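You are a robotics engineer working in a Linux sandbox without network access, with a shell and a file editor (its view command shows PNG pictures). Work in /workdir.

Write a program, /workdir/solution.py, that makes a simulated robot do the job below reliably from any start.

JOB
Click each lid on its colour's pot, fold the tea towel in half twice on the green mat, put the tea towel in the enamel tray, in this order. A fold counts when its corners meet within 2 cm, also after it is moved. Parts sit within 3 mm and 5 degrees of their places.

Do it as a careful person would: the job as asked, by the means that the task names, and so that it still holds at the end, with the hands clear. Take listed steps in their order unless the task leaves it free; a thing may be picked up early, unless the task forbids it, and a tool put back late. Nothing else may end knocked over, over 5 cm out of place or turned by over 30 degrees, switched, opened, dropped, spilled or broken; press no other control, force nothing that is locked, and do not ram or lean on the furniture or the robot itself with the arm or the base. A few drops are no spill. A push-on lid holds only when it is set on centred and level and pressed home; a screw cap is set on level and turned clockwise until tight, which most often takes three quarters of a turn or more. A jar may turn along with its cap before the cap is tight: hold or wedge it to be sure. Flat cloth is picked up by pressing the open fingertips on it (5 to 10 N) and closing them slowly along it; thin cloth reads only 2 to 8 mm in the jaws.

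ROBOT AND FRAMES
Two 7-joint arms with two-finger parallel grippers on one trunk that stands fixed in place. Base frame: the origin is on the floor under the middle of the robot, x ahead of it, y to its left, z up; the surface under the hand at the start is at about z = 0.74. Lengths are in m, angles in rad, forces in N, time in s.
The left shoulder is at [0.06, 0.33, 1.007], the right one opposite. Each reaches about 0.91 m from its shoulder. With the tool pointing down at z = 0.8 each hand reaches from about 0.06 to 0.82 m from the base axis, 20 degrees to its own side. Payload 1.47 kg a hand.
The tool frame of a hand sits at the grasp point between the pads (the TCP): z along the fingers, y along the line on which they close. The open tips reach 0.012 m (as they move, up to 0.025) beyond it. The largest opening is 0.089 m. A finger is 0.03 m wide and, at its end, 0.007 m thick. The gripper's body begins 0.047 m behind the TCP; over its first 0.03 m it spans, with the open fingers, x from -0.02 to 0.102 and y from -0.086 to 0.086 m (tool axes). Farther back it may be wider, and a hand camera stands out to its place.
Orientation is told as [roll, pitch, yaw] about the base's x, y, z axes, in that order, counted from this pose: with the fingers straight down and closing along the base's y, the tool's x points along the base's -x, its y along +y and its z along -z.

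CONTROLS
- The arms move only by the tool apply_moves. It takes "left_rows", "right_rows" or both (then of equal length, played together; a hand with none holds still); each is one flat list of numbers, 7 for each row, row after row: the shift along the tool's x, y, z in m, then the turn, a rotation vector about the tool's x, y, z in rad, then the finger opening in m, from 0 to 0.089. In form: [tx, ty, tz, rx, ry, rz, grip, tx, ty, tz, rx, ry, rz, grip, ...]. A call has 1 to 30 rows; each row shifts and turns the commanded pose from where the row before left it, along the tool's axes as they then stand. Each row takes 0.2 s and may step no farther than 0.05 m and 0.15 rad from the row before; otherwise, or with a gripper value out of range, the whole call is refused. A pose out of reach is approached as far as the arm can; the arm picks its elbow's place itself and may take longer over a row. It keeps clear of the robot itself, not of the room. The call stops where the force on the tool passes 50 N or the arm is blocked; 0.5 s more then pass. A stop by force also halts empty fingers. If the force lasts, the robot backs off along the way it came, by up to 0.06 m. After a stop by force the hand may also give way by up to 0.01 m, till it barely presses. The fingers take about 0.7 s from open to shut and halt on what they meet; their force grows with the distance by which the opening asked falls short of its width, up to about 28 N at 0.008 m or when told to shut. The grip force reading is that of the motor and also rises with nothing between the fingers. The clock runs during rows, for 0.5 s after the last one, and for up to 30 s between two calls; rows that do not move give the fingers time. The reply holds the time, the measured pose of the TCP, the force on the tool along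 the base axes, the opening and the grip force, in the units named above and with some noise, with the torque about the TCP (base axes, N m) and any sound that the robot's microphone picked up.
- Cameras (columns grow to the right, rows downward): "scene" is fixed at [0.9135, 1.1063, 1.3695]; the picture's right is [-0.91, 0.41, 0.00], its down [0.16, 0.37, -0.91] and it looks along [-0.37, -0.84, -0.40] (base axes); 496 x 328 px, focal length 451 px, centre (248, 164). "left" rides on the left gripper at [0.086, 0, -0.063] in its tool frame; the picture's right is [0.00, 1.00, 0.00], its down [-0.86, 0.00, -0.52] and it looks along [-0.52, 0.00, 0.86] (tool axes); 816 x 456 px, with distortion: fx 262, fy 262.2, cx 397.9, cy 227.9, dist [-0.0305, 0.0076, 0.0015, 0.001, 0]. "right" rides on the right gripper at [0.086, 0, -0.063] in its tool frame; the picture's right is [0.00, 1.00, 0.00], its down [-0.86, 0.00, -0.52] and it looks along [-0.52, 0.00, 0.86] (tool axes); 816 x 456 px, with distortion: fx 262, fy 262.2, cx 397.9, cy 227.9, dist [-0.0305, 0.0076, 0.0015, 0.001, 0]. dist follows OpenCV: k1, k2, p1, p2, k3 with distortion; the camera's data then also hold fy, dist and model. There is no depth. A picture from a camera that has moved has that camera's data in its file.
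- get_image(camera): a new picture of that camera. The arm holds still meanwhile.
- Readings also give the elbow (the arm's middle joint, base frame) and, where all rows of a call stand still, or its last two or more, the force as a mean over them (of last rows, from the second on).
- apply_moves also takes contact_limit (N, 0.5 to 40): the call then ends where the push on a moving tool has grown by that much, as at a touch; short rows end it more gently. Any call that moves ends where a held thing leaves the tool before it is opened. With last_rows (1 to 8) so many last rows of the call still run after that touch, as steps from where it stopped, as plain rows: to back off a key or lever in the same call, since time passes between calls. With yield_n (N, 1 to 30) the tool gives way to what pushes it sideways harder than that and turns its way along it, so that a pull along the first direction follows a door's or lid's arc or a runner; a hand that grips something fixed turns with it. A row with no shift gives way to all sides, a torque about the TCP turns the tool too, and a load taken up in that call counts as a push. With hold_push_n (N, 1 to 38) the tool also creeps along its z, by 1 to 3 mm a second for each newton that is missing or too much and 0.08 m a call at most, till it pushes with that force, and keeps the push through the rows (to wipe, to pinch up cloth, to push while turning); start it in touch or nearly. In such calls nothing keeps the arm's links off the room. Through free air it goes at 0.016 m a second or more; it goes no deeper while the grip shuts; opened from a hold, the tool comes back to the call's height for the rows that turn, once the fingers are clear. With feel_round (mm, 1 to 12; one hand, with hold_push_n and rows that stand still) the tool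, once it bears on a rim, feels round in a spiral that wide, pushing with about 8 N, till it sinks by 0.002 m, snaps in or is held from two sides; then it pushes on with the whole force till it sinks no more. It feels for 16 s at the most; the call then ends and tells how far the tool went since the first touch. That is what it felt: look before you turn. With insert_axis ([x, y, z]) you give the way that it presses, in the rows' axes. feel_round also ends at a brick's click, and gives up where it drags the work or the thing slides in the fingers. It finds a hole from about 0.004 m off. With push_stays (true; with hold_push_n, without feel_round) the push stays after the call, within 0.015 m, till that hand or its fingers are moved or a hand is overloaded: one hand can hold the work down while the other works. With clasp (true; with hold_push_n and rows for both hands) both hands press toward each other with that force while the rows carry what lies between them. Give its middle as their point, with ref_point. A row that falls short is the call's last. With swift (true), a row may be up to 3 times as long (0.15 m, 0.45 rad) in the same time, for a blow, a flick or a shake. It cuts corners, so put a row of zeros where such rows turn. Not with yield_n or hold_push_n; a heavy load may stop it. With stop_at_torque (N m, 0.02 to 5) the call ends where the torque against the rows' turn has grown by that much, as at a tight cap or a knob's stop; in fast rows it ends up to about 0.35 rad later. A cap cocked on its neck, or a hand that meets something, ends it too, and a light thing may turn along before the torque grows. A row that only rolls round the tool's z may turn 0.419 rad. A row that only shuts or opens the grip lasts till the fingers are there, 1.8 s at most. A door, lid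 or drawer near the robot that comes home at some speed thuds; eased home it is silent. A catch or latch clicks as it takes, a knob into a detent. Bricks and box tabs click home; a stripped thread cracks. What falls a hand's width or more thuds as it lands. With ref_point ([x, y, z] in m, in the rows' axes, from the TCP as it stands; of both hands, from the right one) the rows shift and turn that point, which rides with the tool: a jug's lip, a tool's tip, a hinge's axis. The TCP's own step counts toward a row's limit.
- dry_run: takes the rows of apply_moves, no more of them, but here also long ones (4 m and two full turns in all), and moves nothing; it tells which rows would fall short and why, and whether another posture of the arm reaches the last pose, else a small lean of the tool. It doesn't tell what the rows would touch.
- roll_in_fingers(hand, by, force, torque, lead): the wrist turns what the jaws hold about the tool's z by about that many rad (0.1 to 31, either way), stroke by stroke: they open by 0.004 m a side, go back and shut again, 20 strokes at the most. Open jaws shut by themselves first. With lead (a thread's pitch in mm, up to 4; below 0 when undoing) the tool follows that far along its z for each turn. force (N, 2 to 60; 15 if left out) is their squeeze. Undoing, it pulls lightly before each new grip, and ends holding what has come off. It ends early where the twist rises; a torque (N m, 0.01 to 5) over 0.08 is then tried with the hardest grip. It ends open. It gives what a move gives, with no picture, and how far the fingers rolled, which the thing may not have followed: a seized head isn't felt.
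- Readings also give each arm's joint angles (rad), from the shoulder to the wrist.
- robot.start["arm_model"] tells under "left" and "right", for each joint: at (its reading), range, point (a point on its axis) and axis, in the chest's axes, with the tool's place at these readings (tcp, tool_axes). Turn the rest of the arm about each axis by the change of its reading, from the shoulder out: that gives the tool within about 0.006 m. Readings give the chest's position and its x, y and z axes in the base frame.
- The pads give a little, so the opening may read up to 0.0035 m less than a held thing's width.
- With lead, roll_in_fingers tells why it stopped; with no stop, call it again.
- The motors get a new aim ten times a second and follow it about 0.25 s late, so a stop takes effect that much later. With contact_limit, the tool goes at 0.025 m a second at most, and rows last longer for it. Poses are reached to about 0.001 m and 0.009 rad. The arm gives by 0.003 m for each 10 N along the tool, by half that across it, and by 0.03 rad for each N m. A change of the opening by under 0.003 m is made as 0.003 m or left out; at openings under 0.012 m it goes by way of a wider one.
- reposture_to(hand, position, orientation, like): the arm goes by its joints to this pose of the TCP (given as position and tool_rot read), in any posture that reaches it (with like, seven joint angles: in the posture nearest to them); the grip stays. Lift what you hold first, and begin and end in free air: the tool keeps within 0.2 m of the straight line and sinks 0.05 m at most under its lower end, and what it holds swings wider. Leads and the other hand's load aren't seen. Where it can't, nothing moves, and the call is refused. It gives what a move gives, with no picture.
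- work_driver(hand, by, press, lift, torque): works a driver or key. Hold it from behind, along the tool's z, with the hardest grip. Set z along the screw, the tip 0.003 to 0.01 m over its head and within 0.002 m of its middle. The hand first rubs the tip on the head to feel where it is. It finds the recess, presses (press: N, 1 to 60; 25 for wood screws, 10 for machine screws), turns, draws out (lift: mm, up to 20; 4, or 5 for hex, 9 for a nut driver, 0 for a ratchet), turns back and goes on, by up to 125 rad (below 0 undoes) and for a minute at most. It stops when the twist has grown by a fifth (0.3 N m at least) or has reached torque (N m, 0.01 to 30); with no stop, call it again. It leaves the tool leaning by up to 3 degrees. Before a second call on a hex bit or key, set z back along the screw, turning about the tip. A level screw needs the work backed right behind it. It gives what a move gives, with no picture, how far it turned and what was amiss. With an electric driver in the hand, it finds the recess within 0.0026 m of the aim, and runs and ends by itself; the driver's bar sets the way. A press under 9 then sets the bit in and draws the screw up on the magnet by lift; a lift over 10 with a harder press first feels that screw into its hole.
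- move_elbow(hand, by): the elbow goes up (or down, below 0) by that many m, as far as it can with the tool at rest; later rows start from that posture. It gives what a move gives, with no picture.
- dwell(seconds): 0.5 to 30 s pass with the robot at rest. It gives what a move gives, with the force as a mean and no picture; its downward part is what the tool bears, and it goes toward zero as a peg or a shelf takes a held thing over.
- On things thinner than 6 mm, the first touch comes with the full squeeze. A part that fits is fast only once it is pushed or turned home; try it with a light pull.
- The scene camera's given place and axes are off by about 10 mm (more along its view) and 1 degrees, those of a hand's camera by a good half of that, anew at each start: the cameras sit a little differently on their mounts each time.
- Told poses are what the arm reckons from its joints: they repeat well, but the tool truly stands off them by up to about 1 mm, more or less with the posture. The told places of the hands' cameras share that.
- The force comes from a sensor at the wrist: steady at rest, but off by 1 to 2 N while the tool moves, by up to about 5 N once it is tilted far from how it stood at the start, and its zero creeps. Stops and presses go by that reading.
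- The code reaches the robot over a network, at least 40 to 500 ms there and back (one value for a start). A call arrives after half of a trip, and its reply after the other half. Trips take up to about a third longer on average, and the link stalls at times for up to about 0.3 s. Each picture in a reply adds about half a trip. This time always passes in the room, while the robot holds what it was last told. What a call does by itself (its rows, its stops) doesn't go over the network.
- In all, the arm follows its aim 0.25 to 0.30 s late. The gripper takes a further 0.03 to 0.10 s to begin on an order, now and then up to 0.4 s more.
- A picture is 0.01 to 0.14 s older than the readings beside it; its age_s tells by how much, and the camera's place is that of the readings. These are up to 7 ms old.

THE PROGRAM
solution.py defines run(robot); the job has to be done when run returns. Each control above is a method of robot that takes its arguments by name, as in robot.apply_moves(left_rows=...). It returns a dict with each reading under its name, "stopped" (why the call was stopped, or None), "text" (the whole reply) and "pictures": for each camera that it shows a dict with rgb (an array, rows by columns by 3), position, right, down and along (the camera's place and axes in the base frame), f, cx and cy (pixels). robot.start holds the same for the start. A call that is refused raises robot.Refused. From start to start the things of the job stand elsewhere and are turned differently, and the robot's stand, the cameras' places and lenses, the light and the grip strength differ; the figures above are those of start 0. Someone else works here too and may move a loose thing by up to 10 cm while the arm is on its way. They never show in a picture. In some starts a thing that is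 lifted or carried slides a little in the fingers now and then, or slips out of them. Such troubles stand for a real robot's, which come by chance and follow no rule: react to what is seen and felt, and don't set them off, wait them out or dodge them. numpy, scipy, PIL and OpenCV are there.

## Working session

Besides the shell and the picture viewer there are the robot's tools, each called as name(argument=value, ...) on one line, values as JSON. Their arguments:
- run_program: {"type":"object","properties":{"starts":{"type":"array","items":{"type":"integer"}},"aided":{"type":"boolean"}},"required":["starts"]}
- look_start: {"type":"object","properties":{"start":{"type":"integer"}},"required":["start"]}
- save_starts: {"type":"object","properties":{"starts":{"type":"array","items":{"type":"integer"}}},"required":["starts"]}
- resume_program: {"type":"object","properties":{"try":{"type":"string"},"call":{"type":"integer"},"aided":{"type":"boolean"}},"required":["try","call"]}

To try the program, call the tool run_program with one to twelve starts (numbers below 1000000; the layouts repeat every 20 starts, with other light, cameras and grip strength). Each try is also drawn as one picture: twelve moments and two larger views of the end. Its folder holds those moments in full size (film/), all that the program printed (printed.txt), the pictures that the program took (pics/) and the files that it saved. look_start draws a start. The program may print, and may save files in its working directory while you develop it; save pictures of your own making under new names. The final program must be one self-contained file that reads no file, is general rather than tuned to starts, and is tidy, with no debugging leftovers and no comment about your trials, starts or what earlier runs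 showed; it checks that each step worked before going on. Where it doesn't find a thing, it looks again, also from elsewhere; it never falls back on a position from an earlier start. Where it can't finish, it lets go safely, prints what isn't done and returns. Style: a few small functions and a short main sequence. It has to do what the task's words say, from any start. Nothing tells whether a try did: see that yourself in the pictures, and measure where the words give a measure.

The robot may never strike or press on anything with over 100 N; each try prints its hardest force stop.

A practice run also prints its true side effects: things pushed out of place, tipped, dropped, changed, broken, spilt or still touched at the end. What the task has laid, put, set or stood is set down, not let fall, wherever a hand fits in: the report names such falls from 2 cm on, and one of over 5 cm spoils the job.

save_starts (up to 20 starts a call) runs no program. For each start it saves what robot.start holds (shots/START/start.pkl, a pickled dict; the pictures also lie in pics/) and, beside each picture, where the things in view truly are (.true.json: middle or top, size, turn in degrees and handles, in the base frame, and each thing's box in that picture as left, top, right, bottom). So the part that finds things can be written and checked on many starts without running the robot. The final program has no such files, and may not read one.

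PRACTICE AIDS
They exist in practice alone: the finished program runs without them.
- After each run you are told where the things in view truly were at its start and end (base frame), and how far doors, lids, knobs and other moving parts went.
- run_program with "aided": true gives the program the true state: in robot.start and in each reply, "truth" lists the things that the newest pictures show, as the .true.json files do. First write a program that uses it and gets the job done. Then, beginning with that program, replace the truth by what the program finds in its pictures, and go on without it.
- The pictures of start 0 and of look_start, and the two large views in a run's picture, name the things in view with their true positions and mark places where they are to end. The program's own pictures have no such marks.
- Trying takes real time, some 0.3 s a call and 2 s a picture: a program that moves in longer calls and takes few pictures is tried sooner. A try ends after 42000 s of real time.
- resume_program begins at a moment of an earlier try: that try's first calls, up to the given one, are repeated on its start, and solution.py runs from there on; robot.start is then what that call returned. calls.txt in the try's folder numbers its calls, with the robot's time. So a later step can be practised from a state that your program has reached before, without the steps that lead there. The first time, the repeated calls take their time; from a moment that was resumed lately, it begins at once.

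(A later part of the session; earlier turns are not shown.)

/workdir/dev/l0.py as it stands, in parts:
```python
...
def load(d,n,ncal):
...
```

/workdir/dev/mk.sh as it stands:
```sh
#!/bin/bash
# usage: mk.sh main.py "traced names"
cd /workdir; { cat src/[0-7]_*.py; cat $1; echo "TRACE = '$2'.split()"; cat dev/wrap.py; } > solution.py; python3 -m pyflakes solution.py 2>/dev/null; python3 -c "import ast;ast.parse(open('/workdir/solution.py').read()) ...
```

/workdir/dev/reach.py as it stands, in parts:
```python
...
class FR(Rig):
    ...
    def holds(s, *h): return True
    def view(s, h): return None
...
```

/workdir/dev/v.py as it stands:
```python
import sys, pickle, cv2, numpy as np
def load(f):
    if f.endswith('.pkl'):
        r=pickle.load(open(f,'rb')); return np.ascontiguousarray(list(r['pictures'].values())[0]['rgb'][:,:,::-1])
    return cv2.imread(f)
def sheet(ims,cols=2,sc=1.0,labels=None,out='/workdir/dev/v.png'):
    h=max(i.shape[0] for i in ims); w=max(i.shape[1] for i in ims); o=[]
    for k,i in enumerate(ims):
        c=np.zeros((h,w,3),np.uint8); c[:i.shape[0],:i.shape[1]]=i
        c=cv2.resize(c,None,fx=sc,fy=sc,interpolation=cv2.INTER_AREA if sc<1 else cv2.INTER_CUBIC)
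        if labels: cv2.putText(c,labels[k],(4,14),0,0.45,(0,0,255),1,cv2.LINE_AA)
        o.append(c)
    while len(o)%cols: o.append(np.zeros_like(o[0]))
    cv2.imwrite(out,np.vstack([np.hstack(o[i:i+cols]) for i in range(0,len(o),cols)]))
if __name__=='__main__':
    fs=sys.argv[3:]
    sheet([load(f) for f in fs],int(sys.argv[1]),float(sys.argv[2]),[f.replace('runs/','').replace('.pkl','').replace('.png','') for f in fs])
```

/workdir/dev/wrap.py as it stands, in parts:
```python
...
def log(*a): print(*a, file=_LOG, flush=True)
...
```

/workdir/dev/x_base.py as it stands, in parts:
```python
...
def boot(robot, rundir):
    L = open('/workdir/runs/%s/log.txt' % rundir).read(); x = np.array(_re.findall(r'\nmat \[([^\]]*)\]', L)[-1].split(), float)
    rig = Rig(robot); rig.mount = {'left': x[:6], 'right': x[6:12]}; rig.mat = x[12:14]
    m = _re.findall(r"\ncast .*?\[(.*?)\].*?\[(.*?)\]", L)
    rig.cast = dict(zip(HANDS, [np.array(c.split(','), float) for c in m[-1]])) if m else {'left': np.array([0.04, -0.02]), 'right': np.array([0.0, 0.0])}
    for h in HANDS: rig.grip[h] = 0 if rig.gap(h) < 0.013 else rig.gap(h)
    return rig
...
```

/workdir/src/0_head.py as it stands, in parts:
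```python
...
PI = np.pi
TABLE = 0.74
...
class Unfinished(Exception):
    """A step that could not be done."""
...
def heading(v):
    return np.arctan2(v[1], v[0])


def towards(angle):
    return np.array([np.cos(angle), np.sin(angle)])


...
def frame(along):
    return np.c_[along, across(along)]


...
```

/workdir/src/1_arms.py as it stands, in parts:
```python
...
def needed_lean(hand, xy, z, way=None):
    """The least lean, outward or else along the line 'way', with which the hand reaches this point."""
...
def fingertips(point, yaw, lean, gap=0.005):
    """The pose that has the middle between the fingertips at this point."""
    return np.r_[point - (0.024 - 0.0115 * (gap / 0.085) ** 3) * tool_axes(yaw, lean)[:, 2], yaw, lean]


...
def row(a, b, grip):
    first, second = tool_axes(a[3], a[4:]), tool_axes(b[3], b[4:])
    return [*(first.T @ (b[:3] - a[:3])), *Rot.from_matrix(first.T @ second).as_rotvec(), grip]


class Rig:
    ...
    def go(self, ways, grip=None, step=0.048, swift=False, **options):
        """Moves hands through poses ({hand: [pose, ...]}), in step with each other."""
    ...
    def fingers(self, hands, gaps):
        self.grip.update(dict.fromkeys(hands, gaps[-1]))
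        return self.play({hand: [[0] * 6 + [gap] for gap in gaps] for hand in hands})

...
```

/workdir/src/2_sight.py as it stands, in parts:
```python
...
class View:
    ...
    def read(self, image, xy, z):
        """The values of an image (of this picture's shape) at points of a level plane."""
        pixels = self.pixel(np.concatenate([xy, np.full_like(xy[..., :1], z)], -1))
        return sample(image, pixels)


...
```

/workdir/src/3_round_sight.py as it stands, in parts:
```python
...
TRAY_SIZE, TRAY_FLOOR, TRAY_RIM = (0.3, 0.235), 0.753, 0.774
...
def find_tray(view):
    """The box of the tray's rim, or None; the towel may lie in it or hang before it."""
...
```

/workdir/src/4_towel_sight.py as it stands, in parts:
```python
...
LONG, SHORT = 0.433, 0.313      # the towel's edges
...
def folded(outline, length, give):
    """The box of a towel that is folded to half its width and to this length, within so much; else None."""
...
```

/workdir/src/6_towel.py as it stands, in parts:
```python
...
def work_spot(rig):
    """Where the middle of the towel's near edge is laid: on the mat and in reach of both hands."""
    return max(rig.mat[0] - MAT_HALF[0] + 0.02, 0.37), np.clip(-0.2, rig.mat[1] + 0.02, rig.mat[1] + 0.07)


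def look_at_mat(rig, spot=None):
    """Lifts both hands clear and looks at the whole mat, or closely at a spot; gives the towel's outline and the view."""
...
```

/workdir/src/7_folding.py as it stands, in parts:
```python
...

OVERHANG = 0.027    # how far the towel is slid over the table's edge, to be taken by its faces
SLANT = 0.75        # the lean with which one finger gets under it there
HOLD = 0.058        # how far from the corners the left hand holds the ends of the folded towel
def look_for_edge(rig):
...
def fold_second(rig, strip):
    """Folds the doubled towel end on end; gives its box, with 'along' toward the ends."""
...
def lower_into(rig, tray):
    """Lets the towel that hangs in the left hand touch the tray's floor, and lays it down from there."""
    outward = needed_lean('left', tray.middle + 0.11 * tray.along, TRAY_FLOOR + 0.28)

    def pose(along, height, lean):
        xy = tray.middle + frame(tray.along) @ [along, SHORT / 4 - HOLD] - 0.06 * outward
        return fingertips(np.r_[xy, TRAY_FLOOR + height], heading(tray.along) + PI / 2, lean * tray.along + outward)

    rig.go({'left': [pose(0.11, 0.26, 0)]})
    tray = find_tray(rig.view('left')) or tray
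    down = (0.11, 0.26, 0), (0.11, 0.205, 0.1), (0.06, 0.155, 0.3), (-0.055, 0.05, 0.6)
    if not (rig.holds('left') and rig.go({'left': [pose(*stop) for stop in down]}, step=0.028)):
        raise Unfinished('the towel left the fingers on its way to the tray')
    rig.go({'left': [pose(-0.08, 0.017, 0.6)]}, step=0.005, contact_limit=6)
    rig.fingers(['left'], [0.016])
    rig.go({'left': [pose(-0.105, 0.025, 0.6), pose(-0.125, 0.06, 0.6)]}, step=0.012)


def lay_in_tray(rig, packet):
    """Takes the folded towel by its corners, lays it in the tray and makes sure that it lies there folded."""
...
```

```bash
cd /workdir; sed -i "s/pose(-0.105, 0.025, 0.6), pose(-0.125, 0.06, 0.6)/pose(-0.108, 0.026, 0.55), pose(-0.12, 0.06, 0.3)/" src/7_folding.py; python3 dev/reach.py | grep -v "^(" ; sed -n 1,9p dev/x_base.py > dev/boot.py; sed -i '/^def corners/d' dev/boot.py; tail -3 dev/boot.py
cat dev/boot.py > /tmp/x.py; cat >> /tmp/x.py <<'EOF'
def run(robot):
    rig = boot(robot, '017_start17')
    look_for_edge(rig)
    strip = folded(look_at_mat(rig, np.add(work_spot(rig), [SHORT / 4, 0]))[0], LONG, 0.012)
    lay_in_tray(rig, fold_second(rig, strip))
    log('DONE')
EOF
dev/mk.sh /tmp/x.py "fold_second slide_to_edge folded top_layer_end take_overhang hand_over find_tray find_edge lower_into fit_box"
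```

```text
    lower_into left 0 [ 0.63  0.05  0.8   3.14  0.    0.55] r 0.630 e 0.000 q7 0.62 [ 0.6  1.1  0.   0.9 -0.4  1.5  0.7]
    rig.cast = dict(zip(HANDS, [np.array(c.split(','), float) for c in m[-1]])) if m else {'left': np.array([0.04, -0.02]), 'right': np.array([0.0, 0.0])}
    for h in HANDS: rig.grip[h] = 0 if rig.gap(h) < 0.013 else rig.gap(h)
    return rig
```

resume_program(try="073_start17", call=71, aided=true)

```text
start 17: the program ran to its end; ended at 290 s after 47 calls; force stops 0; side effects: none; picture: runs/074_start17/film.png
truly, at the start (base frame, m): pot lid middle [0.257, 0.208, 0.757], turned -90.0 degrees; pot lid middle [0.261, 0.44, 0.754], turned -105.0 degrees; pot lid middle [0.247, 0.117, 0.757], turned 129.0 degrees; pot lid middle [0.257, 0.27, 0.757], turned -90.0 degrees; pot lid middle [0.257, 0.332, 0.757], turned -90.0 degrees; tea towel middle [0.331, -0.399, 0.759], its own corners [[0.323, -0.362, 0.741], [0.451, -0.472, 0.743], [0.372, -0.424, 0.793], [0.21, -0.346, 0.741]], 25% lying open; green mat top [0.45, -0.22, 0.74], turned 90.0 degrees; enamel tray top [0.5, 0.27, 0.753], turned -90.0 degrees; drying rack middle [0.53, 0.615, 0.754], turned -90.0 degrees; enamel tray middle [0.5, 0.27, 0.761], turned -90.0 degrees
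truly, at the end (base frame, m): pot lid middle [0.257, 0.208, 0.757], turned -90.0 degrees; pot lid middle [0.261, 0.44, 0.754], turned -105.0 degrees; pot lid middle [0.247, 0.117, 0.757], turned 129.0 degrees; pot lid middle [0.257, 0.27, 0.757], turned -90.0 degrees; pot lid middle [0.257, 0.332, 0.757], turned -90.0 degrees; tea towel middle [0.501, 0.269, 0.757], its own corners [[0.423, 0.173, 0.764], [0.418, 0.17, 0.756], [0.421, 0.16, 0.754], [0.432, 0.175, 0.764]], 26% lying open; green mat top [0.45, -0.22, 0.74], turned 90.0 degrees; enamel tray top [0.5, 0.27, 0.753], turned -90.0 degrees; finger paint set middle [0.335, 0.27, 0.769], turned -90.0 degrees; finger paint board middle [0.425, 0.27, 0.744], turned -90.0 degrees; enamel tray middle [0.5, 0.27, 0.761], turned -90.0 degrees; drying rack middle [0.53, 0.615, 0.754], turned -90.0 degrees
```

```bash
cd /workdir; cut -c1-330 runs/074_start17/log.txt | sed 's/the force on the tool changed.*got/LIMIT/'; python3 dev/v.py 3 0.6 runs/074_start17/shot*.pkl
```

```text
  #1 t=177.8 real 2 r [0.2693, -0.5658, 0.9038] [0.0, 0.35, -3.14] F[-0.2, -0.2, -0.7] gap 0.0888 0.0   D[6, 8, 436, 438, 442, 432] Z[3, 1, 1, 1]
  #2 shot001_right [[0.374, 0.021, 0.743], [0.376, -0.415, 0.741], [0.382, -0.421, 0.741], [0.379, 0.017, 0.741]] open 0.51 d [6, 8, 436, 438, 442, 432]
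> find_edge [0.4482, -0.2167]
< find_edge -0.5707
  #3 t=180.8 real 2 l [0.3481, 0.2832, 1.0205] [0.0, -0.01, -3.14] F[0.2, -0.1, 0.1] gap 0.0888 0.1 r [0.3687, -0.1965, 0.9511] [0.0, 0.35, 3.14] F[-0.5, -0.5, -0.5] gap 0.0888 0.1   D[6, 8, 436, 438, 442, 432] Z[3, 1, 1, 1]
  #4 shot002_right [[0.374, 0.021, 0.743], [0.376, -0.415, 0.741], [0.382, -0.421, 0.741], [0.379, 0.017, 0.741]] open 0.51 d [6, 8, 436, 438, 442, 432]
> folded <(603, 2)>, 0.4330, 0.0120
> fit_box <(603, 2)>
< fit_box ([0.4508, -0.1977], [-0.0044, 1.0], 0.4339, 0.1575)
< folded ([0.4508, -0.1977], [-0.0044, 1.0], 0.4339, 0.1575)
> fold_second ([0.4508, -0.1977], [-0.0044, 1.0], 0.4339, 0.1575)
> slide_to_edge ([0.4508, -0.1977], [-0.0044, 1.0], 0.4339, 0.1575), 0.4200, [0.0, 1.0], -0.1300
  #5 t=183.6 real 2 r [0.4535, -0.3279, 0.8213] [0.0, 0.0, -1.56] F[0.1, -0.2, 0.0] gap 0.0848 0.1   D[6, 8, 436, 438, 442, 432] Z[3, 1, 1, 1]
  #6 t=185.1 real 2 r [0.4499, -0.3265, 0.7626] [0.0, 0.0, -1.56] F[-0.2, 0.1, -0.2] gap 0.0848 0.1   D[6, 8, 436, 438, 442, 432] Z[3, 1, 1, 1]
  #7 t=187.2 real 5 r [0.4507, -0.3268, 0.7555] [-0.0, 0.0, -1.56] F[-1.8, 0.1, 5.6] gap 0.0859 3.3 {'hold_push_n': 5}  D[6, 8, 436, 438, 442, 432] Z[3, 1, 1, 1]
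  #8 t=191.4 real 15 r [0.419, -0.5087, 0.7551] [0.0, 0.0, -1.57] F[0.2, 1.9, 5.2] gap 0.0859 2.0 {'hold_push_n': 5}  D[6, 9, 429, 422, 426, 425] Z[3, -17, -25, 1]
  #9 t=193.7 real 7 l [0.3481, 0.2837, 1.0202] [0.0, 0.0, 3.14] F[0.0, 0.1, 0.1] gap 0.0888 0.1 r [0.3405, -0.3805, 0.9489] [0.0, 0.35, 3.14] F[-0.5, -0.1, -0.5] gap 0.0888 0.2   D[6, 9, 428, 421, 426, 424] Z[3, -18, -26, 1]
  #10 shot003_right [[0.346, -0.16, 0.743], [0.348, -0.588, 0.722], [0.351, -0.585, 0.714], [0.351, -0.164, 0.741]] open 0.51 d [6, 9, 428, 421, 426, 424]
> fit_box <(573, 2)>
< fit_box ([0.423, -0.3684], [0.0015, 1.0], 0.4163, 0.1574)
< slide_to_edge ([0.423, -0.3773], [0.0015, 1.0], 0.4339, 0.1575)
> take_overhang 0.4076
  #11 t=196.9 real 2 r [0.4092, -0.6031, 0.8476] [-0.75, 0.0, -3.14] F[-0.8, -0.4, 0.8] gap 0.0748 0.2   D[6, 9, 428, 421, 426, 424] Z[3, -18, -26, 1]
  #12 t=199.8 real 5 r [0.4065, -0.5614, 0.7481] [-0.75, -0.0, 3.14] F[-0.5, -0.4, 0.7] gap 0.0748 0.1   D[6, 9, 427, 418, 423, 423] Z[3, -18, -26, 1]
  #13 t=201.3 real 5 r [0.4077, -0.5589, 0.7809] [-0.75, -0.0, -3.14] F[-0.9, -0.3, 0.7] gap 0.0748 0.1   D[6, 11, 435, 432, 436, 431] Z[3, 4, -6, 1]
  #14 t=204.1 real 11 r [0.4078, -0.5896, 0.7646] [-0.76, 0.0, -3.14] F[-0.6, -0.2, 1.4] gap 0.0040 5.6   D[6, 20, 434, 422, 425, 431] Z[3, 15, -2, 1]
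< take_overhang None
  #15 t=209.1 real 25 r [0.4088, -0.2009, 0.8162] [0.7, -0.0, -3.14] F[1.7, -0.2, -1.4] gap 0.0036 4.4   D[6, 36, 63, 85, 87, 64] Z[3, 62, 66, 1]
  #16 t=211.1 real 10 r [0.408, -0.1747, 0.7734] [0.7, 0.0, 3.14] F[1.2, -0.2, -1.2] gap 0.0036 4.0   D[5, 28, 32, 44, 46, 34] Z[3, 34, 28, 1]
  #17 t=212.5 real 5 r [0.4085, -0.1748, 0.7734] [0.7, 0.0, 3.13] F[1.3, -0.1, -1.5] gap 0.0137 0.0   D[6, 22, 25, 38, 40, 27] Z[3, 28, 32, 1]
  #18 t=215.1 real 7 r [0.408, -0.1155, 0.8189] [0.7, -0.0, -3.14] F[1.3, -0.3, -1.5] gap 0.0137 0.1   D[6, 7, 11, 20, 18, 14] Z[3, 14, 20, 1]
  #19 t=217.4 real 2 l [0.3482, 0.2829, 1.0199] [0.0, 0.0, -3.14] F[0.2, -0.1, 0.1] gap 0.0888 0.1 r [0.3432, -0.2687, 0.9503] [0.0, 0.35, 3.14] F[-0.1, -0.1, -0.8] gap 0.0888 0.0   D[6, 7, 11, 20, 18, 14] Z[3, 14, 20, 1]
  #20 shot004_right [[0.346, -0.164, 0.743], [0.348, -0.162, 0.754], [0.353, -0.161, 0.76], [0.35, -0.168, 0.741]] open 0.26 d [6, 7, 11, 20, 18, 14]
> folded <(382, 2)>, 0.2165, 0.0180
> fit_box <(382, 2)>
< fit_box ([0.4224, -0.2673], [0.004, 1.0], 0.2219, 0.1594)
< folded ([0.4224, -0.2673], [0.004, 1.0], 0.2219, 0.1594)
> top_layer_end ([0.4224, -0.2673], [0.004, 1.0], 0.2219, 0.1594), 0.7500
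< top_layer_end [0.4228, -0.1603]
< fold_second ([0.4224, -0.2673], [0.004, 1.0], 0.2219, 0.1594)
> slide_to_edge ([0.4224, -0.2673], [0.004, 1.0], 0.2219, 0.1594), 0.4700, [-1.0, 0.0], 0
  #21 t=219.7 real 1 r [0.4222, -0.2673, 0.8229] [-0.0, 0.0, 3.14] F[0.1, 0.0, -0.3] gap 0.0848 0.1   D[6, 7, 11, 20, 18, 14] Z[3, 14, 20, 1]
  #22 t=221.2 real 2 r [0.4225, -0.2675, 0.7613] [0.0, -0.0, 3.14] F[0.2, -0.2, -0.1] gap 0.0848 0.1   D[6, 7, 11, 20, 18, 14] Z[3, 14, 20, 1]
  #23 t=223.4 real 10 r [0.4234, -0.2679, 0.7569] [0.0, 0.0, 3.14] F[-1.2, 0.3, 4.8] gap 0.0856 1.6 {'hold_push_n': 5}  D[6, 7, 11, 20, 18, 14] Z[3, 14, 20, 1]
  #24 t=228.8 real 35 r [0.471, -0.5177, 0.7567] [0.0, -0.0, -1.57] F[-0.1, 1.0, 4.4] gap 0.0856 1.4 {'hold_push_n': 5}  D[5, 10, 16, 25, 25, 17] Z[-4, 12, 21, -4]
  #25 t=231.2 real 8 l [0.3483, 0.2828, 1.0201] [-0.0, -0.0, 3.14] F[0.1, 0.2, -0.1] gap 0.0888 0.0 r [0.3903, -0.5184, 0.9495] [0.0, 0.35, 3.14] F[-0.5, -0.2, -0.9] gap 0.0883 0.0   D[5, 10, 16, 25, 25, 17] Z[-4, 12, 21, -4]
  #26 shot005_right [[0.368, -0.592, 0.736], [0.368, -0.593, 0.752], [0.369, -0.588, 0.761], [0.372, -0.588, 0.736]] open 0.26 d [5, 10, 16, 25, 25, 17]
> fit_box <(382, 2)>
< fit_box ([0.4748, -0.5121], [-1.0, 0.0034], 0.2219, 0.1554)
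< slide_to_edge ([0.4748, -0.514], [-1.0, 0.0034], 0.2219, 0.1594)
  #27 t=233.5 real 1 l [0.3976, 0.2736, 0.9858] [-0.0, 0.45, 3.14] F[-0.2, 0.1, -0.3] gap 0.0888 0.0   D[5, 10, 16, 25, 25, 17] Z[-4, 12, 21, -4]
  #28 shot006_left [[0.368, -0.592, 0.736], [0.368, -0.593, 0.752], [0.369, -0.588, 0.761], [0.372, -0.588, 0.736]] open 0.26 d [5, 10, 16, 25, 25, 17]
> find_tray 
> fit_box <(505, 2)>
< fit_box ([0.4975, 0.2709], [-0.0013, 1.0], 0.2980, 0.2322)
< find_tray ([0.4975, 0.2709], [-0.0013, 1.0], 0.2980, 0.2322)
> take_overhang 0.3885
  #29 t=236.7 real 2 r [0.3885, -0.603, 0.8486] [-0.75, -0.0, 3.14] F[-0.5, -0.7, 0.5] gap 0.0744 0.0   D[5, 10, 16, 25, 25, 17] Z[-4, 12, 21, -4]
  #30 t=239.7 real 6 r [0.3885, -0.5607, 0.7483] [-0.75, -0.0, 3.14] F[-0.5, -0.6, 0.5] gap 0.0744 0.1   D[5, 10, 17, 26, 26, 17] Z[-4, 13, 22, -4]
  #31 t=241.3 real 4 r [0.3884, -0.5593, 0.7811] [-0.75, 0.0, 3.14] F[-0.4, -0.6, 0.6] gap 0.0744 0.1   D[6, 3, 7, 14, 9, 12] Z[21, 27, 28, 16]
  #32 t=244.0 real 13 r [0.3888, -0.589, 0.7656] [-0.76, 0.0, -3.14] F[-0.2, 0.6, 4.5] gap 0.0060 10.4   D[8, 3, 3, 11, 6, 11] Z[24, 26, 26, 18]
< take_overhang None
> hand_over 0.3885
  #33 t=249.8 real 34 r [0.4489, -0.0349, 1.026] [-0.0, -0.84, 1.57] F[-0.2, -0.6, 0.4] gap 0.0043 27.7   D[7, 3, 3, 9, 4, 10] Z[297, 300, 300, 291]
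  #34 t=251.8 real 10 l [0.4512, 0.1028, 1.1025] [0.0, -0.72, -1.57] F[0.5, 0.2, 0.7] gap 0.0600 0.0   D[6, 2, 4, 9, 4, 10] Z[296, 300, 300, 291]
  #35 t=254.0 real 12 l [0.4491, 0.02, 1.0082] [-0.0, -0.72, -1.57] F[-0.2, 0.9, 0.2] gap 0.0600 0.2   D[7, 2, 3, 9, 4, 10] Z[297, 300, 300, 291]
  #36 t=267.2 real 74 l [0.4494, 0.0237, 1.0114] [-0.0, -0.72, -1.57] F[-3.3, 0.3, 0.0] gap 0.0043 27.4   D[6, 3, 3, 8, 4, 9] Z[297, 300, 300, 292]
  #37 t=268.6 real 8 r [0.4481, -0.0356, 1.0253] [-0.01, -0.84, 1.58] F[-0.3, -0.5, 0.7] gap 0.0204 0.1   D[6, 6, 10, 14, 14, 12] Z[293, 297, 298, 289]
  #38 t=270.4 real 9 r [0.4502, -0.0812, 1.0716] [0.0, -0.84, 1.56] F[-0.4, -0.5, 0.7] gap 0.0204 0.0   D[6, 6, 6, 12, 10, 11] Z[294, 297, 297, 289]
  #39 t=272.6 real 9 r [0.3511, -0.4702, 1.0483] [-0.0, 0.0, -3.14] F[0.6, 0.2, -0.1] gap 0.0204 0.1   D[6, 5, 6, 12, 10, 11] Z[294, 297, 297, 289]
< hand_over None
> lower_into ([0.4975, 0.2709], [-0.0013, 1.0], 0.2980, 0.2322)
  #40 t=276.3 real 18 l [0.4757, 0.3814, 1.0373] [0.0, -0.0, -3.13] F[-0.1, -0.4, -0.3] gap 0.0043 27.8   D[9, 8, 16, 21, 20, 19] Z[284, 282, 287, 283]
  #41 shot007_left [[0.422, 0.384, 1.024], [0.421, 0.369, 1.022], [0.425, 0.364, 1.027], [0.431, 0.386, 1.023]] open 0.08 d [9, 8, 15, 23, 20, 19]
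> find_tray 
< find_tray None
  #42 t=280.5 real 21 l [0.4764, 0.2029, 0.8218] [-0.6, 0.0, 3.13] F[-0.1, -0.7, 0.6] gap 0.0043 27.6   D[10, 15, 18, 30, 29, 23] Z[70, 59, 63, 72]
  #43 t=283.3 real 17 l [0.4776, 0.177, 0.7901] [-0.59, -0.0, -3.13] F[-0.3, -0.6, 0.8] gap 0.0043 28.3 {'contact_limit': 6}  D[10, 10, 14, 25, 21, 20] Z[40, 30, 32, 41]
  #44 t=284.6 real 6 l [0.4775, 0.1771, 0.7903] [-0.59, -0.0, -3.13] F[-0.2, -0.6, 0.7] gap 0.0163 0.1   D[9, 9, 12, 22, 19, 18] Z[34, 24, 26, 36]
  #45 t=287.0 real 6 l [0.4773, 0.1432, 0.8356] [-0.3, 0.0, 3.14] F[0.0, -0.3, 0.4] gap 0.0163 0.1   D[9, 10, 9, 21, 16, 16] Z[24, 16, 14, 24]
< lower_into None
  #46 t=288.7 real 1 l [0.399, 0.2732, 0.9868] [0.01, 0.45, 3.14] F[-0.1, -0.3, 0.8] gap 0.0163 0.1   D[9, 10, 9, 21, 16, 16] Z[24, 16, 14, 24]
  #47 shot008_left [[0.423, 0.173, 0.764], [0.418, 0.17, 0.756], [0.421, 0.16, 0.754], [0.432, 0.175, 0.764]] open 0.26 d [9, 10, 9, 21, 16, 16]
> find_tray 
> fit_box <(507, 2)>
< fit_box ([0.4967, 0.27], [-0.0, 1.0], 0.2993, 0.2318)
< find_tray ([0.4967, 0.27], [-0.0, 1.0], 0.2993, 0.2318)
> folded <(371, 2)>, 0.2165, 0.0250
> fit_box <(371, 2)>
< fit_box ([0.4999, 0.2697], [0.0302, 0.9995], 0.2146, 0.1538)
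< folded ([0.4999, 0.2697], [0.0302, 0.9995], 0.2146, 0.1538)
DONE
```

View /workdir/dev/v.png

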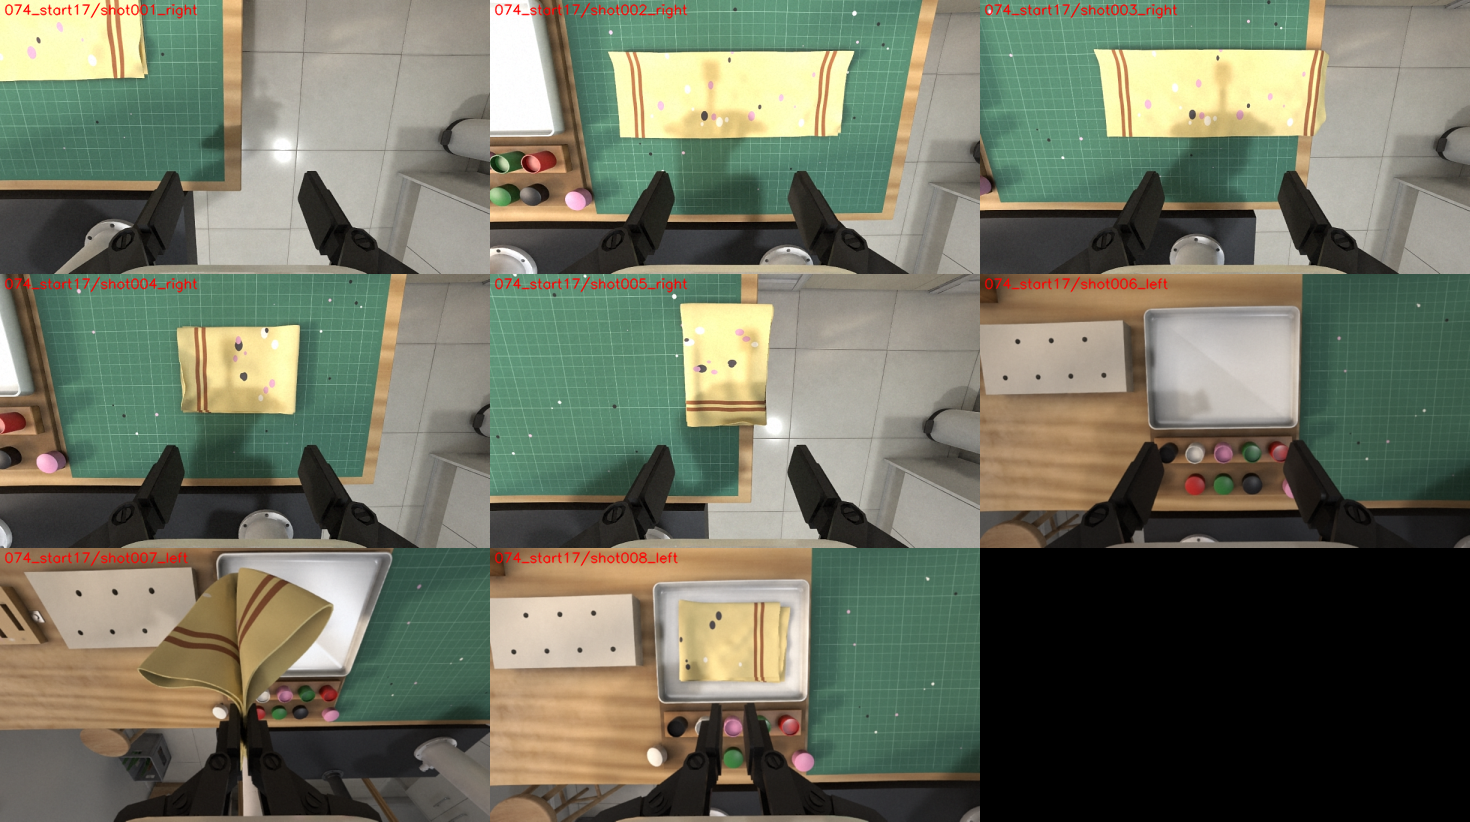

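```bash
cd /workdir; python3 - <<'EOF'
import glob,pickle,numpy as np
for d in sorted(glob.glob('runs/059_*'))+sorted(glob.glob('runs/067_*')):
    print(d); seen={}
    for f in sorted(glob.glob(d+'/shot*.pkl')):
        r=pickle.load(open(f,'rb'))
        for t in r['truth']:
            if t['name'] in ('enamel tray','drying rack','green mat','finger paint board','finger paint set'):
                k=(t['name'],'top' in t); p=np.array(t.get('top') or t.get('centre'))
                if k in seen and np.linalg.norm(p-seen[k])>0.008: print('  ',f[-17:],k,seen[k],p)
                if k not in seen or np.linalg.norm(p-seen[k])>0.008: seen[k]=p
EOF
grep -B6 -A2 "0.0000)" runs/059_start109/log.txt | cut -c1-260 | head -30; echo; awk '/> look_closely red/{c++} c==2' runs/059_start111/log.txt | head -24 | cut -c1-260
```

```text
runs/059_start104
   /shot039_left.pkl ('finger paint set', False) [0.385 0.27  0.769] [0.394 0.27  0.769]
runs/059_start109
runs/059_start111
runs/059_start112
runs/059_start114
   /shot023_left.pkl ('finger paint set', False) [0.635 0.32  0.769] [0.644 0.321 0.769]
runs/059_start117
   /shot037_left.pkl ('finger paint set', False) [0.335 0.27  0.769] [0.35  0.256 0.769]
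runs/067_start121
runs/067_start125
runs/067_start126
runs/067_start127
runs/067_start129
runs/067_start134
  #74 t=109.3 real 16 l [0.4868, 0.0534, 0.8208] [0.0, -0.0, -1.57] F[-6.8, 6.0, 36.1] gap 0.0239 0.7 {'hold_push_n': 38}  heard: snap 
< press_lid True
> look_closely black, (0.0175, 0.0260, 0.7760), [0.4856, 0.2788]
  #75 t=110.4 real 5 l [0.4816, 0.0957, 0.8314] [-0.0, 0.06, -1.57] F[-0.4, 0.2, 0.1] gap 0.0193 0.0  stopped in row 2 (left hand): the held thing left the tool; the commanded pose is now the measured one 
  #76 shot025_left [0.382, 0.008, 0.754] t17 [0.488, 0.055, 0.788] t0 [0.407, 0.108, 0.757] t0 [0.489, 0.111, 0.788] t0 [0.49, 0.167, 0.769] t0 [0.407, 0.293, 0.757] t0
> fit_round black, (0.0175, 0.0260, 0.7760), [0.4856, 0.2788, 0.776, 0.0, 0.0], [0.02, 0.02, 0.005, 0.0, 0.0]
< fit_round ([0.4856, 0.2788, 0.776, 0.0, 0.0], 0.0000)
< look_closely None
> look_for_set {'white', 'pink', 'black'}

> look_closely red, (0.0210, 0.0160, 0.7570), [0.3519, 0.4336]
  #60 t=74.9 real 4 l [0.3525, 0.3674, 0.8438] [0.0, 0.24, -1.58] F[-0.2, 0.5, -0.3] gap 0.0195 0.1   
  #61 shot021_left [0.318, 0.23, 0.755] t21 [0.434, 0.314, 0.788] t0 [0.435, 0.37, 0.769] t0 [0.357, 0.432, 0.757] t0 [0.436, 0.482, 0.788] t0 [0.315, 0.496, 0.754] t18
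> fit_round red, (0.0210, 0.0160, 0.7570), [0.3519, 0.4336, 0.757, 0.0, 0.0], [0.02, 0.02, 0.005, 0.0, 0.0]
< fit_round ([0.3554, 0.4323, 0.7571, 0.0, 0.0], 1.0000)
< look_closely [0.3554, 0.4323]
> roomy_yaw [0.3554, 0.4323], ([0.3179, 0.2316], [0.3179, 0.4956]), dict_values([array([0.43593148, 0.25764913]), array([0.43593148, 0.31364913]), array([0.43593148, 0.36964913]), array([0.43593148, 0.42564913]), array([0.43593148, 0.48164913])])
< roomy_yaw 4.7124
> pick_lid red, [0.3554, 0.4323], 4.7124
  #62 t=77.1 real 7 l [0.3571, 0.4322, 0.7978] [-0.01, 0.01, -1.57] F[0.2, 0.3, -0.2] gap 0.0554 0.1   
  #63 t=80.1 real 11 l [0.3561, 0.4322, 0.7711] [0.0, 0.01, -1.57] F[-0.1, 0.4, 1.0] gap 0.0554 0.0 {'contact_limit': 3} stopped in row 12 (left hand): the force on the tool changed by as much as was asked; the commanded pose now lies on the row's line, as far
  #64 t=81.7 real 7 l [0.3551, 0.4332, 0.7737] [0.0, -0.0, -1.57] F[0.0, 0.3, 0.1] gap 0.0554 0.2   
  #65 t=83.1 real 5 l [0.3551, 0.4332, 0.7737] [0.0, -0.0, -1.57] F[0.0, 0.2, 0.2] gap 0.0297 0.0   
  #66 t=84.1 real 4 l [0.3546, 0.433, 0.8095] [0.0, -0.0, -1.57] F[0.1, 0.2, 0.1] gap 0.0297 0.0   
  #67 shot022_left [0.318, 0.23, 0.755] t21 [0.434, 0.314, 0.788] t0 [0.435, 0.37, 0.769] t0 [0.436, 0.482, 0.788] t0 [0.372, 0.491, 0.757] t0 [0.315, 0.496, 0.754] t18
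> fit_round red, (0.0210, 0.0160, 0.7570), [0.3546, 0.433, 0.7923, 0.0, 0.0], [0.004, 0.004, 0.003, 0.3, 0.3]
< fit_round ([0.3546, 0.433, 0.7923, 0.0, 0.0], 0.0000)
< pick_lid None
  #68 t=85.4 real 3 l [0.3548, 0.433, 0.8095] [0.0, -0.0, -1.57] F[0.2, 0.1, 0.0] gap 0.0554 0.0   
  #69 t=86.4 real 3 l [0.3548, 0.433, 0.8397] [0.0, -0.0, -1.57] F[0.0, 0.4, 0.1] gap 0.0554 0.1   
> look_for_set {'pink', 'white', 'red'}
  #70 t=87.8 real 4 l [0.4006, 0.4188, 1.006] [0.0, 0.45, -1.57] F[-0.2, 0.4, -0.3] gap 0.0554 0.1   
  #71 shot023_left [0.318, 0.23, 0.755] t21 [0.434, 0.314, 0.788] t0 [0.435, 0.37, 0.769] t0 [0.436, 0.482, 0.788] t0 [0.372, 0.491, 0.757] t0 [0.315, 0.496, 0.754] t18
  #72 t=89.7 real 5 l [0.4001, 0.2693, 1.0056] [-0.0, 0.45, -1.57] F[0.2, 0.4, -0.2] gap 0.0554 0.0   
```

```bash
cd /workdir; cat > dev/ed.py <<'EOF'
def sub(path, old, new):
    s = open(path).read(); assert s.count(old) == 1, (path, old, s.count(old)); open(path, 'w').write(s.replace(old, new))
def cut(path, start, end=None, new=''):
    s = open(path).read(); i = s.index(start); j = s.index(end, i) if end else len(s); open(path, 'w').write(s[:i] + new + s[j:])
EOF
cat > dev/y_var.py <<'EOF'
V = dict(th=0.04, back=0.022, way=1, h=0.04)
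def turn_over_end(rig, strip, start):
    travel = strip.along * (2 * (strip.middle - start) @ strip.along - V['back'])
    twist = 2 * heading(strip.along) - PI
    def pose(share, height, lean):
        turn = twist * min(share, 1)
        return fingertips(np.r_[start + share * travel, TABLE + height], turn - PI, lean * towards(PI / 2 + turn))
    h = V['th']
    arc = (0.04, 0.051, 0.7), (0.25, 0.13, 0.3), (0.5, 0.15, -0.1), (0.75, 0.11, -0.5), (0.93, 0.06 + (h - 0.015) / 3, -0.7)
    if not (rig.go({'right': [pose(*stop) for stop in arc]}, step=0.028)
            and rig.go({'right': [pose(1, h, -0.7)]}, step=0.015) and rig.holds('right')):
        raise Unfinished('the towel left the fingers in the second fold')
    rig.view('right')
    rig.fingers(['right'], [0.014])
    rig.go({'right': [pose(1.08, h + 0.005, -0.7), pose(1.15, h + 0.045, -0.7)]}, step=0.012)
def lower_into(rig, tray):
    way, h = V['way'], V['h']
    outward = needed_lean('left', tray.middle + 0.11 * tray.along, TRAY_FLOOR + 0.28)
    def pose(along, height, lean):
        xy = tray.middle + frame(tray.along) @ [way * along, SHORT / 4 - HOLD] - 0.06 * outward
        return fingertips(np.r_[xy, TRAY_FLOOR + height], heading(tray.along) + PI / 2, -way * lean * tray.along + outward)
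    rig.go({'left': [pose(-0.11, 0.26, 0)]})
    tray = find_tray(rig.view('left')) or tray
    down = (-0.11, 0.26, 0), (-0.11, 0.205, 0.1), (-0.06, 0.155, 0.3), (0.05, 0.055, 0.6)
    if not (rig.holds('left') and rig.go({'left': [pose(*stop) for stop in down]}, step=0.028)):
        raise Unfinished('the towel left the fingers on its way to the tray')
    s = 0.08 - 0.65 * (h - 0.017)
    rig.go({'left': [pose(s, h, 0.6)]}, step=0.005, contact_limit=6); rig.view('left')
    rig.fingers(['left'], [0.016])
    rig.go({'left': [pose(s + 0.028, h + 0.009, 0.55), pose(s + 0.04, h + 0.043, 0.3)]}, step=0.012)
EOF
sed -i 's/^OVERHANG = 0.027/OVERHANG = 0.024/' src/7_folding.py
cat > dev/y1.py <<'EOF'
def run(robot):
    rig = boot(robot, '017_start17'); rig.edge = -0.5707
    strip = folded(look_at_mat(rig, np.add(work_spot(rig), [SHORT / 4, 0]))[0], LONG, 0.012)
    lay_in_tray(rig, fold_second(rig, strip))
    log('DONE')
EOF
cat dev/boot.py dev/y_var.py dev/y1.py > /tmp/x.py; dev/mk.sh /tmp/x.py "slide_to_edge folded top_layer_end take_overhang hand_over find_tray lower_into"
```

```text
(no output)
```

resume_program(try="074_start17", call=71, aided=true)

```text
start 17: the program ran to its end; ended at 282 s after 47 calls; force stops 0; side effects: none; picture: runs/075_start17/film.png
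truly, at the start (base frame, m): pot lid middle [0.257, 0.208, 0.757], turned -90.0 degrees; pot lid middle [0.261, 0.44, 0.754], turned -105.0 degrees; pot lid middle [0.247, 0.117, 0.757], turned 129.0 degrees; pot lid middle [0.257, 0.27, 0.757], turned -90.0 degrees; pot lid middle [0.257, 0.332, 0.757], turned -90.0 degrees; tea towel middle [0.331, -0.399, 0.759], its own corners [[0.323, -0.362, 0.741], [0.451, -0.472, 0.743], [0.372, -0.424, 0.793], [0.21, -0.346, 0.741]], 25% lying open; green mat top [0.45, -0.22, 0.74], turned 90.0 degrees; enamel tray top [0.5, 0.27, 0.753], turned -90.0 degrees; drying rack middle [0.53, 0.615, 0.754], turned -90.0 degrees; enamel tray middle [0.5, 0.27, 0.761], turned -90.0 degrees
truly, at the end (base frame, m): pot lid middle [0.257, 0.208, 0.757], turned -90.0 degrees; pot lid middle [0.261, 0.44, 0.754], turned -105.0 degrees; pot lid middle [0.247, 0.117, 0.757], turned 129.0 degrees; pot lid middle [0.257, 0.27, 0.757], turned -90.0 degrees; pot lid middle [0.257, 0.332, 0.757], turned -90.0 degrees; tea towel middle [0.505, 0.263, 0.757], its own corners [[0.432, 0.378, 0.755], [0.424, 0.359, 0.765], [0.423, 0.355, 0.768], [0.44, 0.378, 0.754]], 27% lying open; green mat top [0.45, -0.22, 0.74], turned 90.0 degrees; enamel tray top [0.5, 0.27, 0.753], turned -90.0 degrees; finger paint set middle [0.335, 0.27, 0.769], turned -90.0 degrees; finger paint board middle [0.425, 0.27, 0.744], turned -90.0 degrees; enamel tray middle [0.5, 0.27, 0.761], turned -90.0 degrees; drying rack middle [0.53, 0.615, 0.754], turned -90.0 degrees
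```

```bash
cd /workdir; cat > dev/sh.sh <<'EOF'
#!/bin/bash
sed -E 's/stopped in row.*(got|one)/STOP/; s/real [0-9]+ //; s/F\[[^]]*\] //g; s/\] \[[^]]*\] gap/] g/g' $1/log.txt | cut -c1-${2:-200}
EOF
chmod +x dev/sh.sh; dev/sh.sh runs/075_start17; python3 dev/v.py 3 0.6 runs/075_start17/shot*.pkl
```

```text
  #1 t=177.6 l [0.3487, 0.2832, 1.0204] g 0.0888 0.0 r [0.3691, -0.1949, 0.9522] g 0.0888 0.0   D[6, 8, 436, 438, 442, 432] Z[3, 1, 1, 1]
  #2 shot001_right [[0.374, 0.021, 0.743], [0.376, -0.415, 0.741], [0.382, -0.421, 0.741], [0.379, 0.017, 0.741]] open 0.51 d [6, 8, 436, 438, 442, 432]
> folded <(602, 2)>, 0.4330, 0.0120
< folded ([0.451, -0.1972], [-0.0048, 1.0], 0.4340, 0.1576)
> slide_to_edge ([0.451, -0.1972], [-0.0048, 1.0], 0.4340, 0.1576), 0.4200, [0.0, 1.0], -0.1300
  #3 t=180.6 r [0.4523, -0.3273, 0.8224] g 0.0848 0.1   D[6, 8, 436, 438, 442, 432] Z[3, 1, 1, 1]
  #4 t=182.9 r [0.4514, -0.3283, 0.7625] g 0.0848 0.1   D[6, 8, 436, 438, 442, 432] Z[3, 1, 1, 1]
  #5 t=185.1 r [0.4519, -0.3283, 0.7558] g 0.0859 2.7 {'hold_push_n': 5}  D[6, 8, 436, 438, 442, 432] Z[3, 1, 1, 1]
  #6 t=189.2 r [0.4199, -0.5081, 0.7553] g 0.0856 1.6 {'hold_push_n': 5}  D[6, 10, 432, 428, 432, 428] Z[3, -11, -20, 1]
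  #7 t=191.6 l [0.3483, 0.2835, 1.0194] g 0.0888 0.2 r [0.3383, -0.3788, 0.9485] g 0.0888 0.1   D[5, 9, 432, 428, 431, 429] Z[3, -11, -20, 1]
  #8 shot002_right [[0.344, -0.159, 0.743], [0.346, -0.591, 0.729], [0.35, -0.59, 0.72], [0.348, -0.162, 0.741]] open 0.49 d [5, 9, 432, 428, 431, 429]
< slide_to_edge ([0.4215, -0.3752], [-0.0002, 1.0], 0.4340, 0.1576)
> take_overhang 0.4065
  #9 t=194.1 r [0.4089, -0.6045, 0.8482] g 0.0748 0.2   D[5, 9, 432, 428, 431, 429] Z[3, -11, -20, 1]
  #10 t=196.3 r [0.4066, -0.5592, 0.7486] g 0.0748 0.0   D[5, 12, 432, 427, 430, 429] Z[3, -9, -20, 1]
  #11 t=198.7 r [0.4069, -0.56, 0.7801] g 0.0748 0.1   D[5, 8, 434, 436, 439, 431] Z[3, 13, 11, 1]
  #12 t=202.0 r [0.4057, -0.5884, 0.7641] g 0.0127 25.1   D[6, 9, 435, 437, 441, 431] Z[3, 10, 10, 1]
< take_overhang None
  #13 t=206.8 r [0.4074, -0.2088, 0.8264] g 0.0124 24.5   D[5, 27, 78, 105, 105, 79] Z[3, 71, 91, 1]
  #14 t=208.3 r [0.4065, -0.1821, 0.7989] g 0.0124 24.8   D[5, 30, 38, 67, 67, 39] Z[3, 39, 63, 1]
  #15 shot003_right [[0.344, -0.159, 0.743], [0.348, -0.171, 0.779], [0.353, -0.188, 0.804], [0.348, -0.162, 0.741]] open 0.27 d [5, 30, 38, 68, 68, 39]
  #16 t=210.7 r [0.4063, -0.1816, 0.7981] g 0.0137 0.1   D[5, 8, 37, 45, 45, 37] Z[3, 36, 43, 1]
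  #17 t=213.1 r [0.4056, -0.1263, 0.8445] g 0.0137 0.0   D[5, 7, 11, 16, 17, 11] Z[3, 12, 16, 1]
  #18 t=215.2 l [0.348, 0.2831, 1.0195] g 0.0888 0.0 r [0.3422, -0.2662, 0.9505] g 0.0883 0.1   D[5, 7, 11, 16, 17, 11] Z[3, 12, 16, 1]
  #19 shot004_right [[0.344, -0.159, 0.743], [0.348, -0.164, 0.752], [0.354, -0.164, 0.756], [0.348, -0.162, 0.741]] open 0.27 d [5, 7, 11, 16, 17, 11]
> folded <(380, 2)>, 0.2165, 0.0180
< folded ([0.4206, -0.2683], [0.0082, 1.0], 0.2184, 0.1591)
> top_layer_end ([0.4206, -0.2683], [0.0082, 1.0], 0.2184, 0.1591), 0.7500
< top_layer_end [0.4214, -0.1661]
> slide_to_edge ([0.4206, -0.2683], [0.0082, 1.0], 0.2184, 0.1591), 0.4700, [-1.0, 0.0], 0
  #20 t=217.5 r [0.4206, -0.2697, 0.8224] g 0.0844 0.0   D[5, 7, 11, 16, 17, 11] Z[3, 12, 16, 1]
  #21 t=219.1 r [0.4207, -0.2673, 0.7616] g 0.0844 0.1   D[5, 7, 9, 15, 15, 10] Z[3, 11, 16, 1]
  #22 t=221.3 r [0.4217, -0.2674, 0.7571] g 0.0852 2.1 {'hold_push_n': 5}  D[6, 6, 11, 15, 15, 11] Z[3, 12, 16, 1]
  #23 t=226.5 r [0.4715, -0.5138, 0.7572] g 0.0852 1.5 {'hold_push_n': 5}  D[6, 6, 12, 16, 17, 12] Z[-1, 9, 14, -2]
  #24 t=228.9 l [0.3486, 0.283, 1.0203] g 0.0888 0.1 r [0.39, -0.515, 0.9496] g 0.0888 0.0   D[6, 6, 12, 16, 17, 12] Z[-1, 9, 14, -2]
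  #25 shot005_right [[0.364, -0.59, 0.739], [0.371, -0.591, 0.749], [0.372, -0.587, 0.754], [0.368, -0.585, 0.738]] open 0.26 d [6, 6, 12, 16, 17, 12]
< slide_to_edge ([0.4759, -0.5105], [-1.0, 0.0003], 0.2184, 0.1591)
  #26 t=231.3 l [0.398, 0.2736, 0.987] g 0.0888 0.0   D[6, 6, 12, 16, 17, 12] Z[-1, 9, 14, -2]
  #27 shot006_left [[0.364, -0.59, 0.739], [0.371, -0.591, 0.749], [0.372, -0.587, 0.754], [0.368, -0.585, 0.738]] open 0.26 d [6, 6, 12, 16, 17, 12]
> find_tray 
< find_tray ([0.4973, 0.2701], [-0.0007, 1.0], 0.2997, 0.2327)
> take_overhang 0.3916
  #28 t=233.8 r [0.3911, -0.6046, 0.8462] g 0.0748 0.0   D[6, 6, 12, 16, 17, 12] Z[-1, 9, 14, -2]
  #29 t=235.9 r [0.3929, -0.5594, 0.7496] g 0.0748 0.0   D[6, 6, 12, 16, 17, 12] Z[-1, 9, 14, -2]
  #30 t=237.5 r [0.3917, -0.56, 0.781] g 0.0748 0.0   D[6, 6, 9, 13, 12, 11] Z[17, 23, 26, 13]
  #31 t=240.3 r [0.3922, -0.5878, 0.7661] g 0.0053 27.8   D[8, 2, 7, 10, 7, 11] Z[21, 25, 25, 15]
< take_overhang None
> hand_over 0.3916
  #32 t=246.1 r [0.4498, -0.0357, 1.0262] g 0.0043 27.9   D[8, 2, 9, 11, 9, 12] Z[302, 298, 296, 294]
  #33 t=248.2 l [0.4509, 0.1028, 1.1019] g 0.0600 0.1   D[8, 2, 9, 11, 10, 11] Z[302, 298, 296, 294]
  #34 t=250.4 l [0.4493, 0.0202, 1.009] g 0.0600 0.1   D[8, 2, 9, 11, 10, 11] Z[302, 298, 296, 294]
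  #35 t=259.2 l [0.4499, 0.0229, 1.0111] g 0.0043 28.1   D[8, 2, 9, 11, 10, 11] Z[302, 298, 296, 294]
  #36 t=260.6 r [0.4494, -0.0362, 1.026] g 0.0204 0.1   D[8, 3, 12, 16, 14, 15] Z[300, 297, 296, 293]
  #37 t=262.4 r [0.4499, -0.0812, 1.071] g 0.0204 0.1   D[7, 2, 13, 15, 14, 15] Z[300, 297, 296, 293]
  #38 t=264.3 r [0.3506, -0.4699, 1.051] g 0.0204 0.0   D[7, 3, 12, 15, 14, 15] Z[300, 297, 296, 293]
< hand_over None
> lower_into ([0.4973, 0.2701], [-0.0007, 1.0], 0.2997, 0.2327)
  #39 t=268.1 l [0.4774, 0.1598, 1.0379] g 0.0043 27.8   D[8, 8, 20, 26, 25, 23] Z[296, 282, 284, 293]
  #40 shot007_left [[0.43, 0.16, 1.036], [0.426, 0.145, 1.022], [0.43, 0.139, 1.024], [0.438, 0.162, 1.033]] open 0.06 d [8, 7, 20, 25, 24, 23]
> find_tray 
< find_tray None
  #41 t=272.3 l [0.4788, 0.3326, 0.8272] g 0.0043 28.4   D[9, 5, 16, 23, 19, 21] Z[84, 81, 84, 81]
  #42 t=274.3 l [0.4764, 0.3495, 0.8127] g 0.0043 27.8 {'contact_limit': 6}  D[8, 6, 16, 22, 18, 20] Z[69, 65, 69, 66]
  #43 shot008_left [[0.429, 0.349, 0.809], [0.422, 0.335, 0.805], [0.424, 0.33, 0.809], [0.437, 0.348, 0.806]] open 0.23 d [8, 6, 16, 22, 19, 19]
  #44 t=276.3 l [0.4764, 0.3491, 0.8129] g 0.0163 0.0   D[9, 5, 18, 24, 20, 22] Z[61, 50, 53, 60]
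  #45 t=278.6 l [0.4776, 0.3822, 0.8585] g 0.0163 0.0   D[8, 5, 22, 31, 27, 27] Z[15, 25, 28, 14]
< lower_into None
  #46 t=281.2 l [0.3988, 0.2733, 0.9861] g 0.0163 0.0   D[8, 5, 22, 31, 27, 27] Z[15, 25, 28, 14]
  #47 shot009_left [[0.432, 0.378, 0.755], [0.424, 0.359, 0.765], [0.423, 0.355, 0.768], [0.44, 0.378, 0.754]] open 0.27 d [8, 5, 22, 31, 27, 27]
> find_tray 
< find_tray ([0.4973, 0.2712], [-0.0028, 1.0], 0.2993, 0.2323)
> folded <(372, 2)>, 0.2165, 0.0250
< folded ([0.504, 0.2656], [-0.0032, 1.0], 0.2133, 0.1549)
DONE
```

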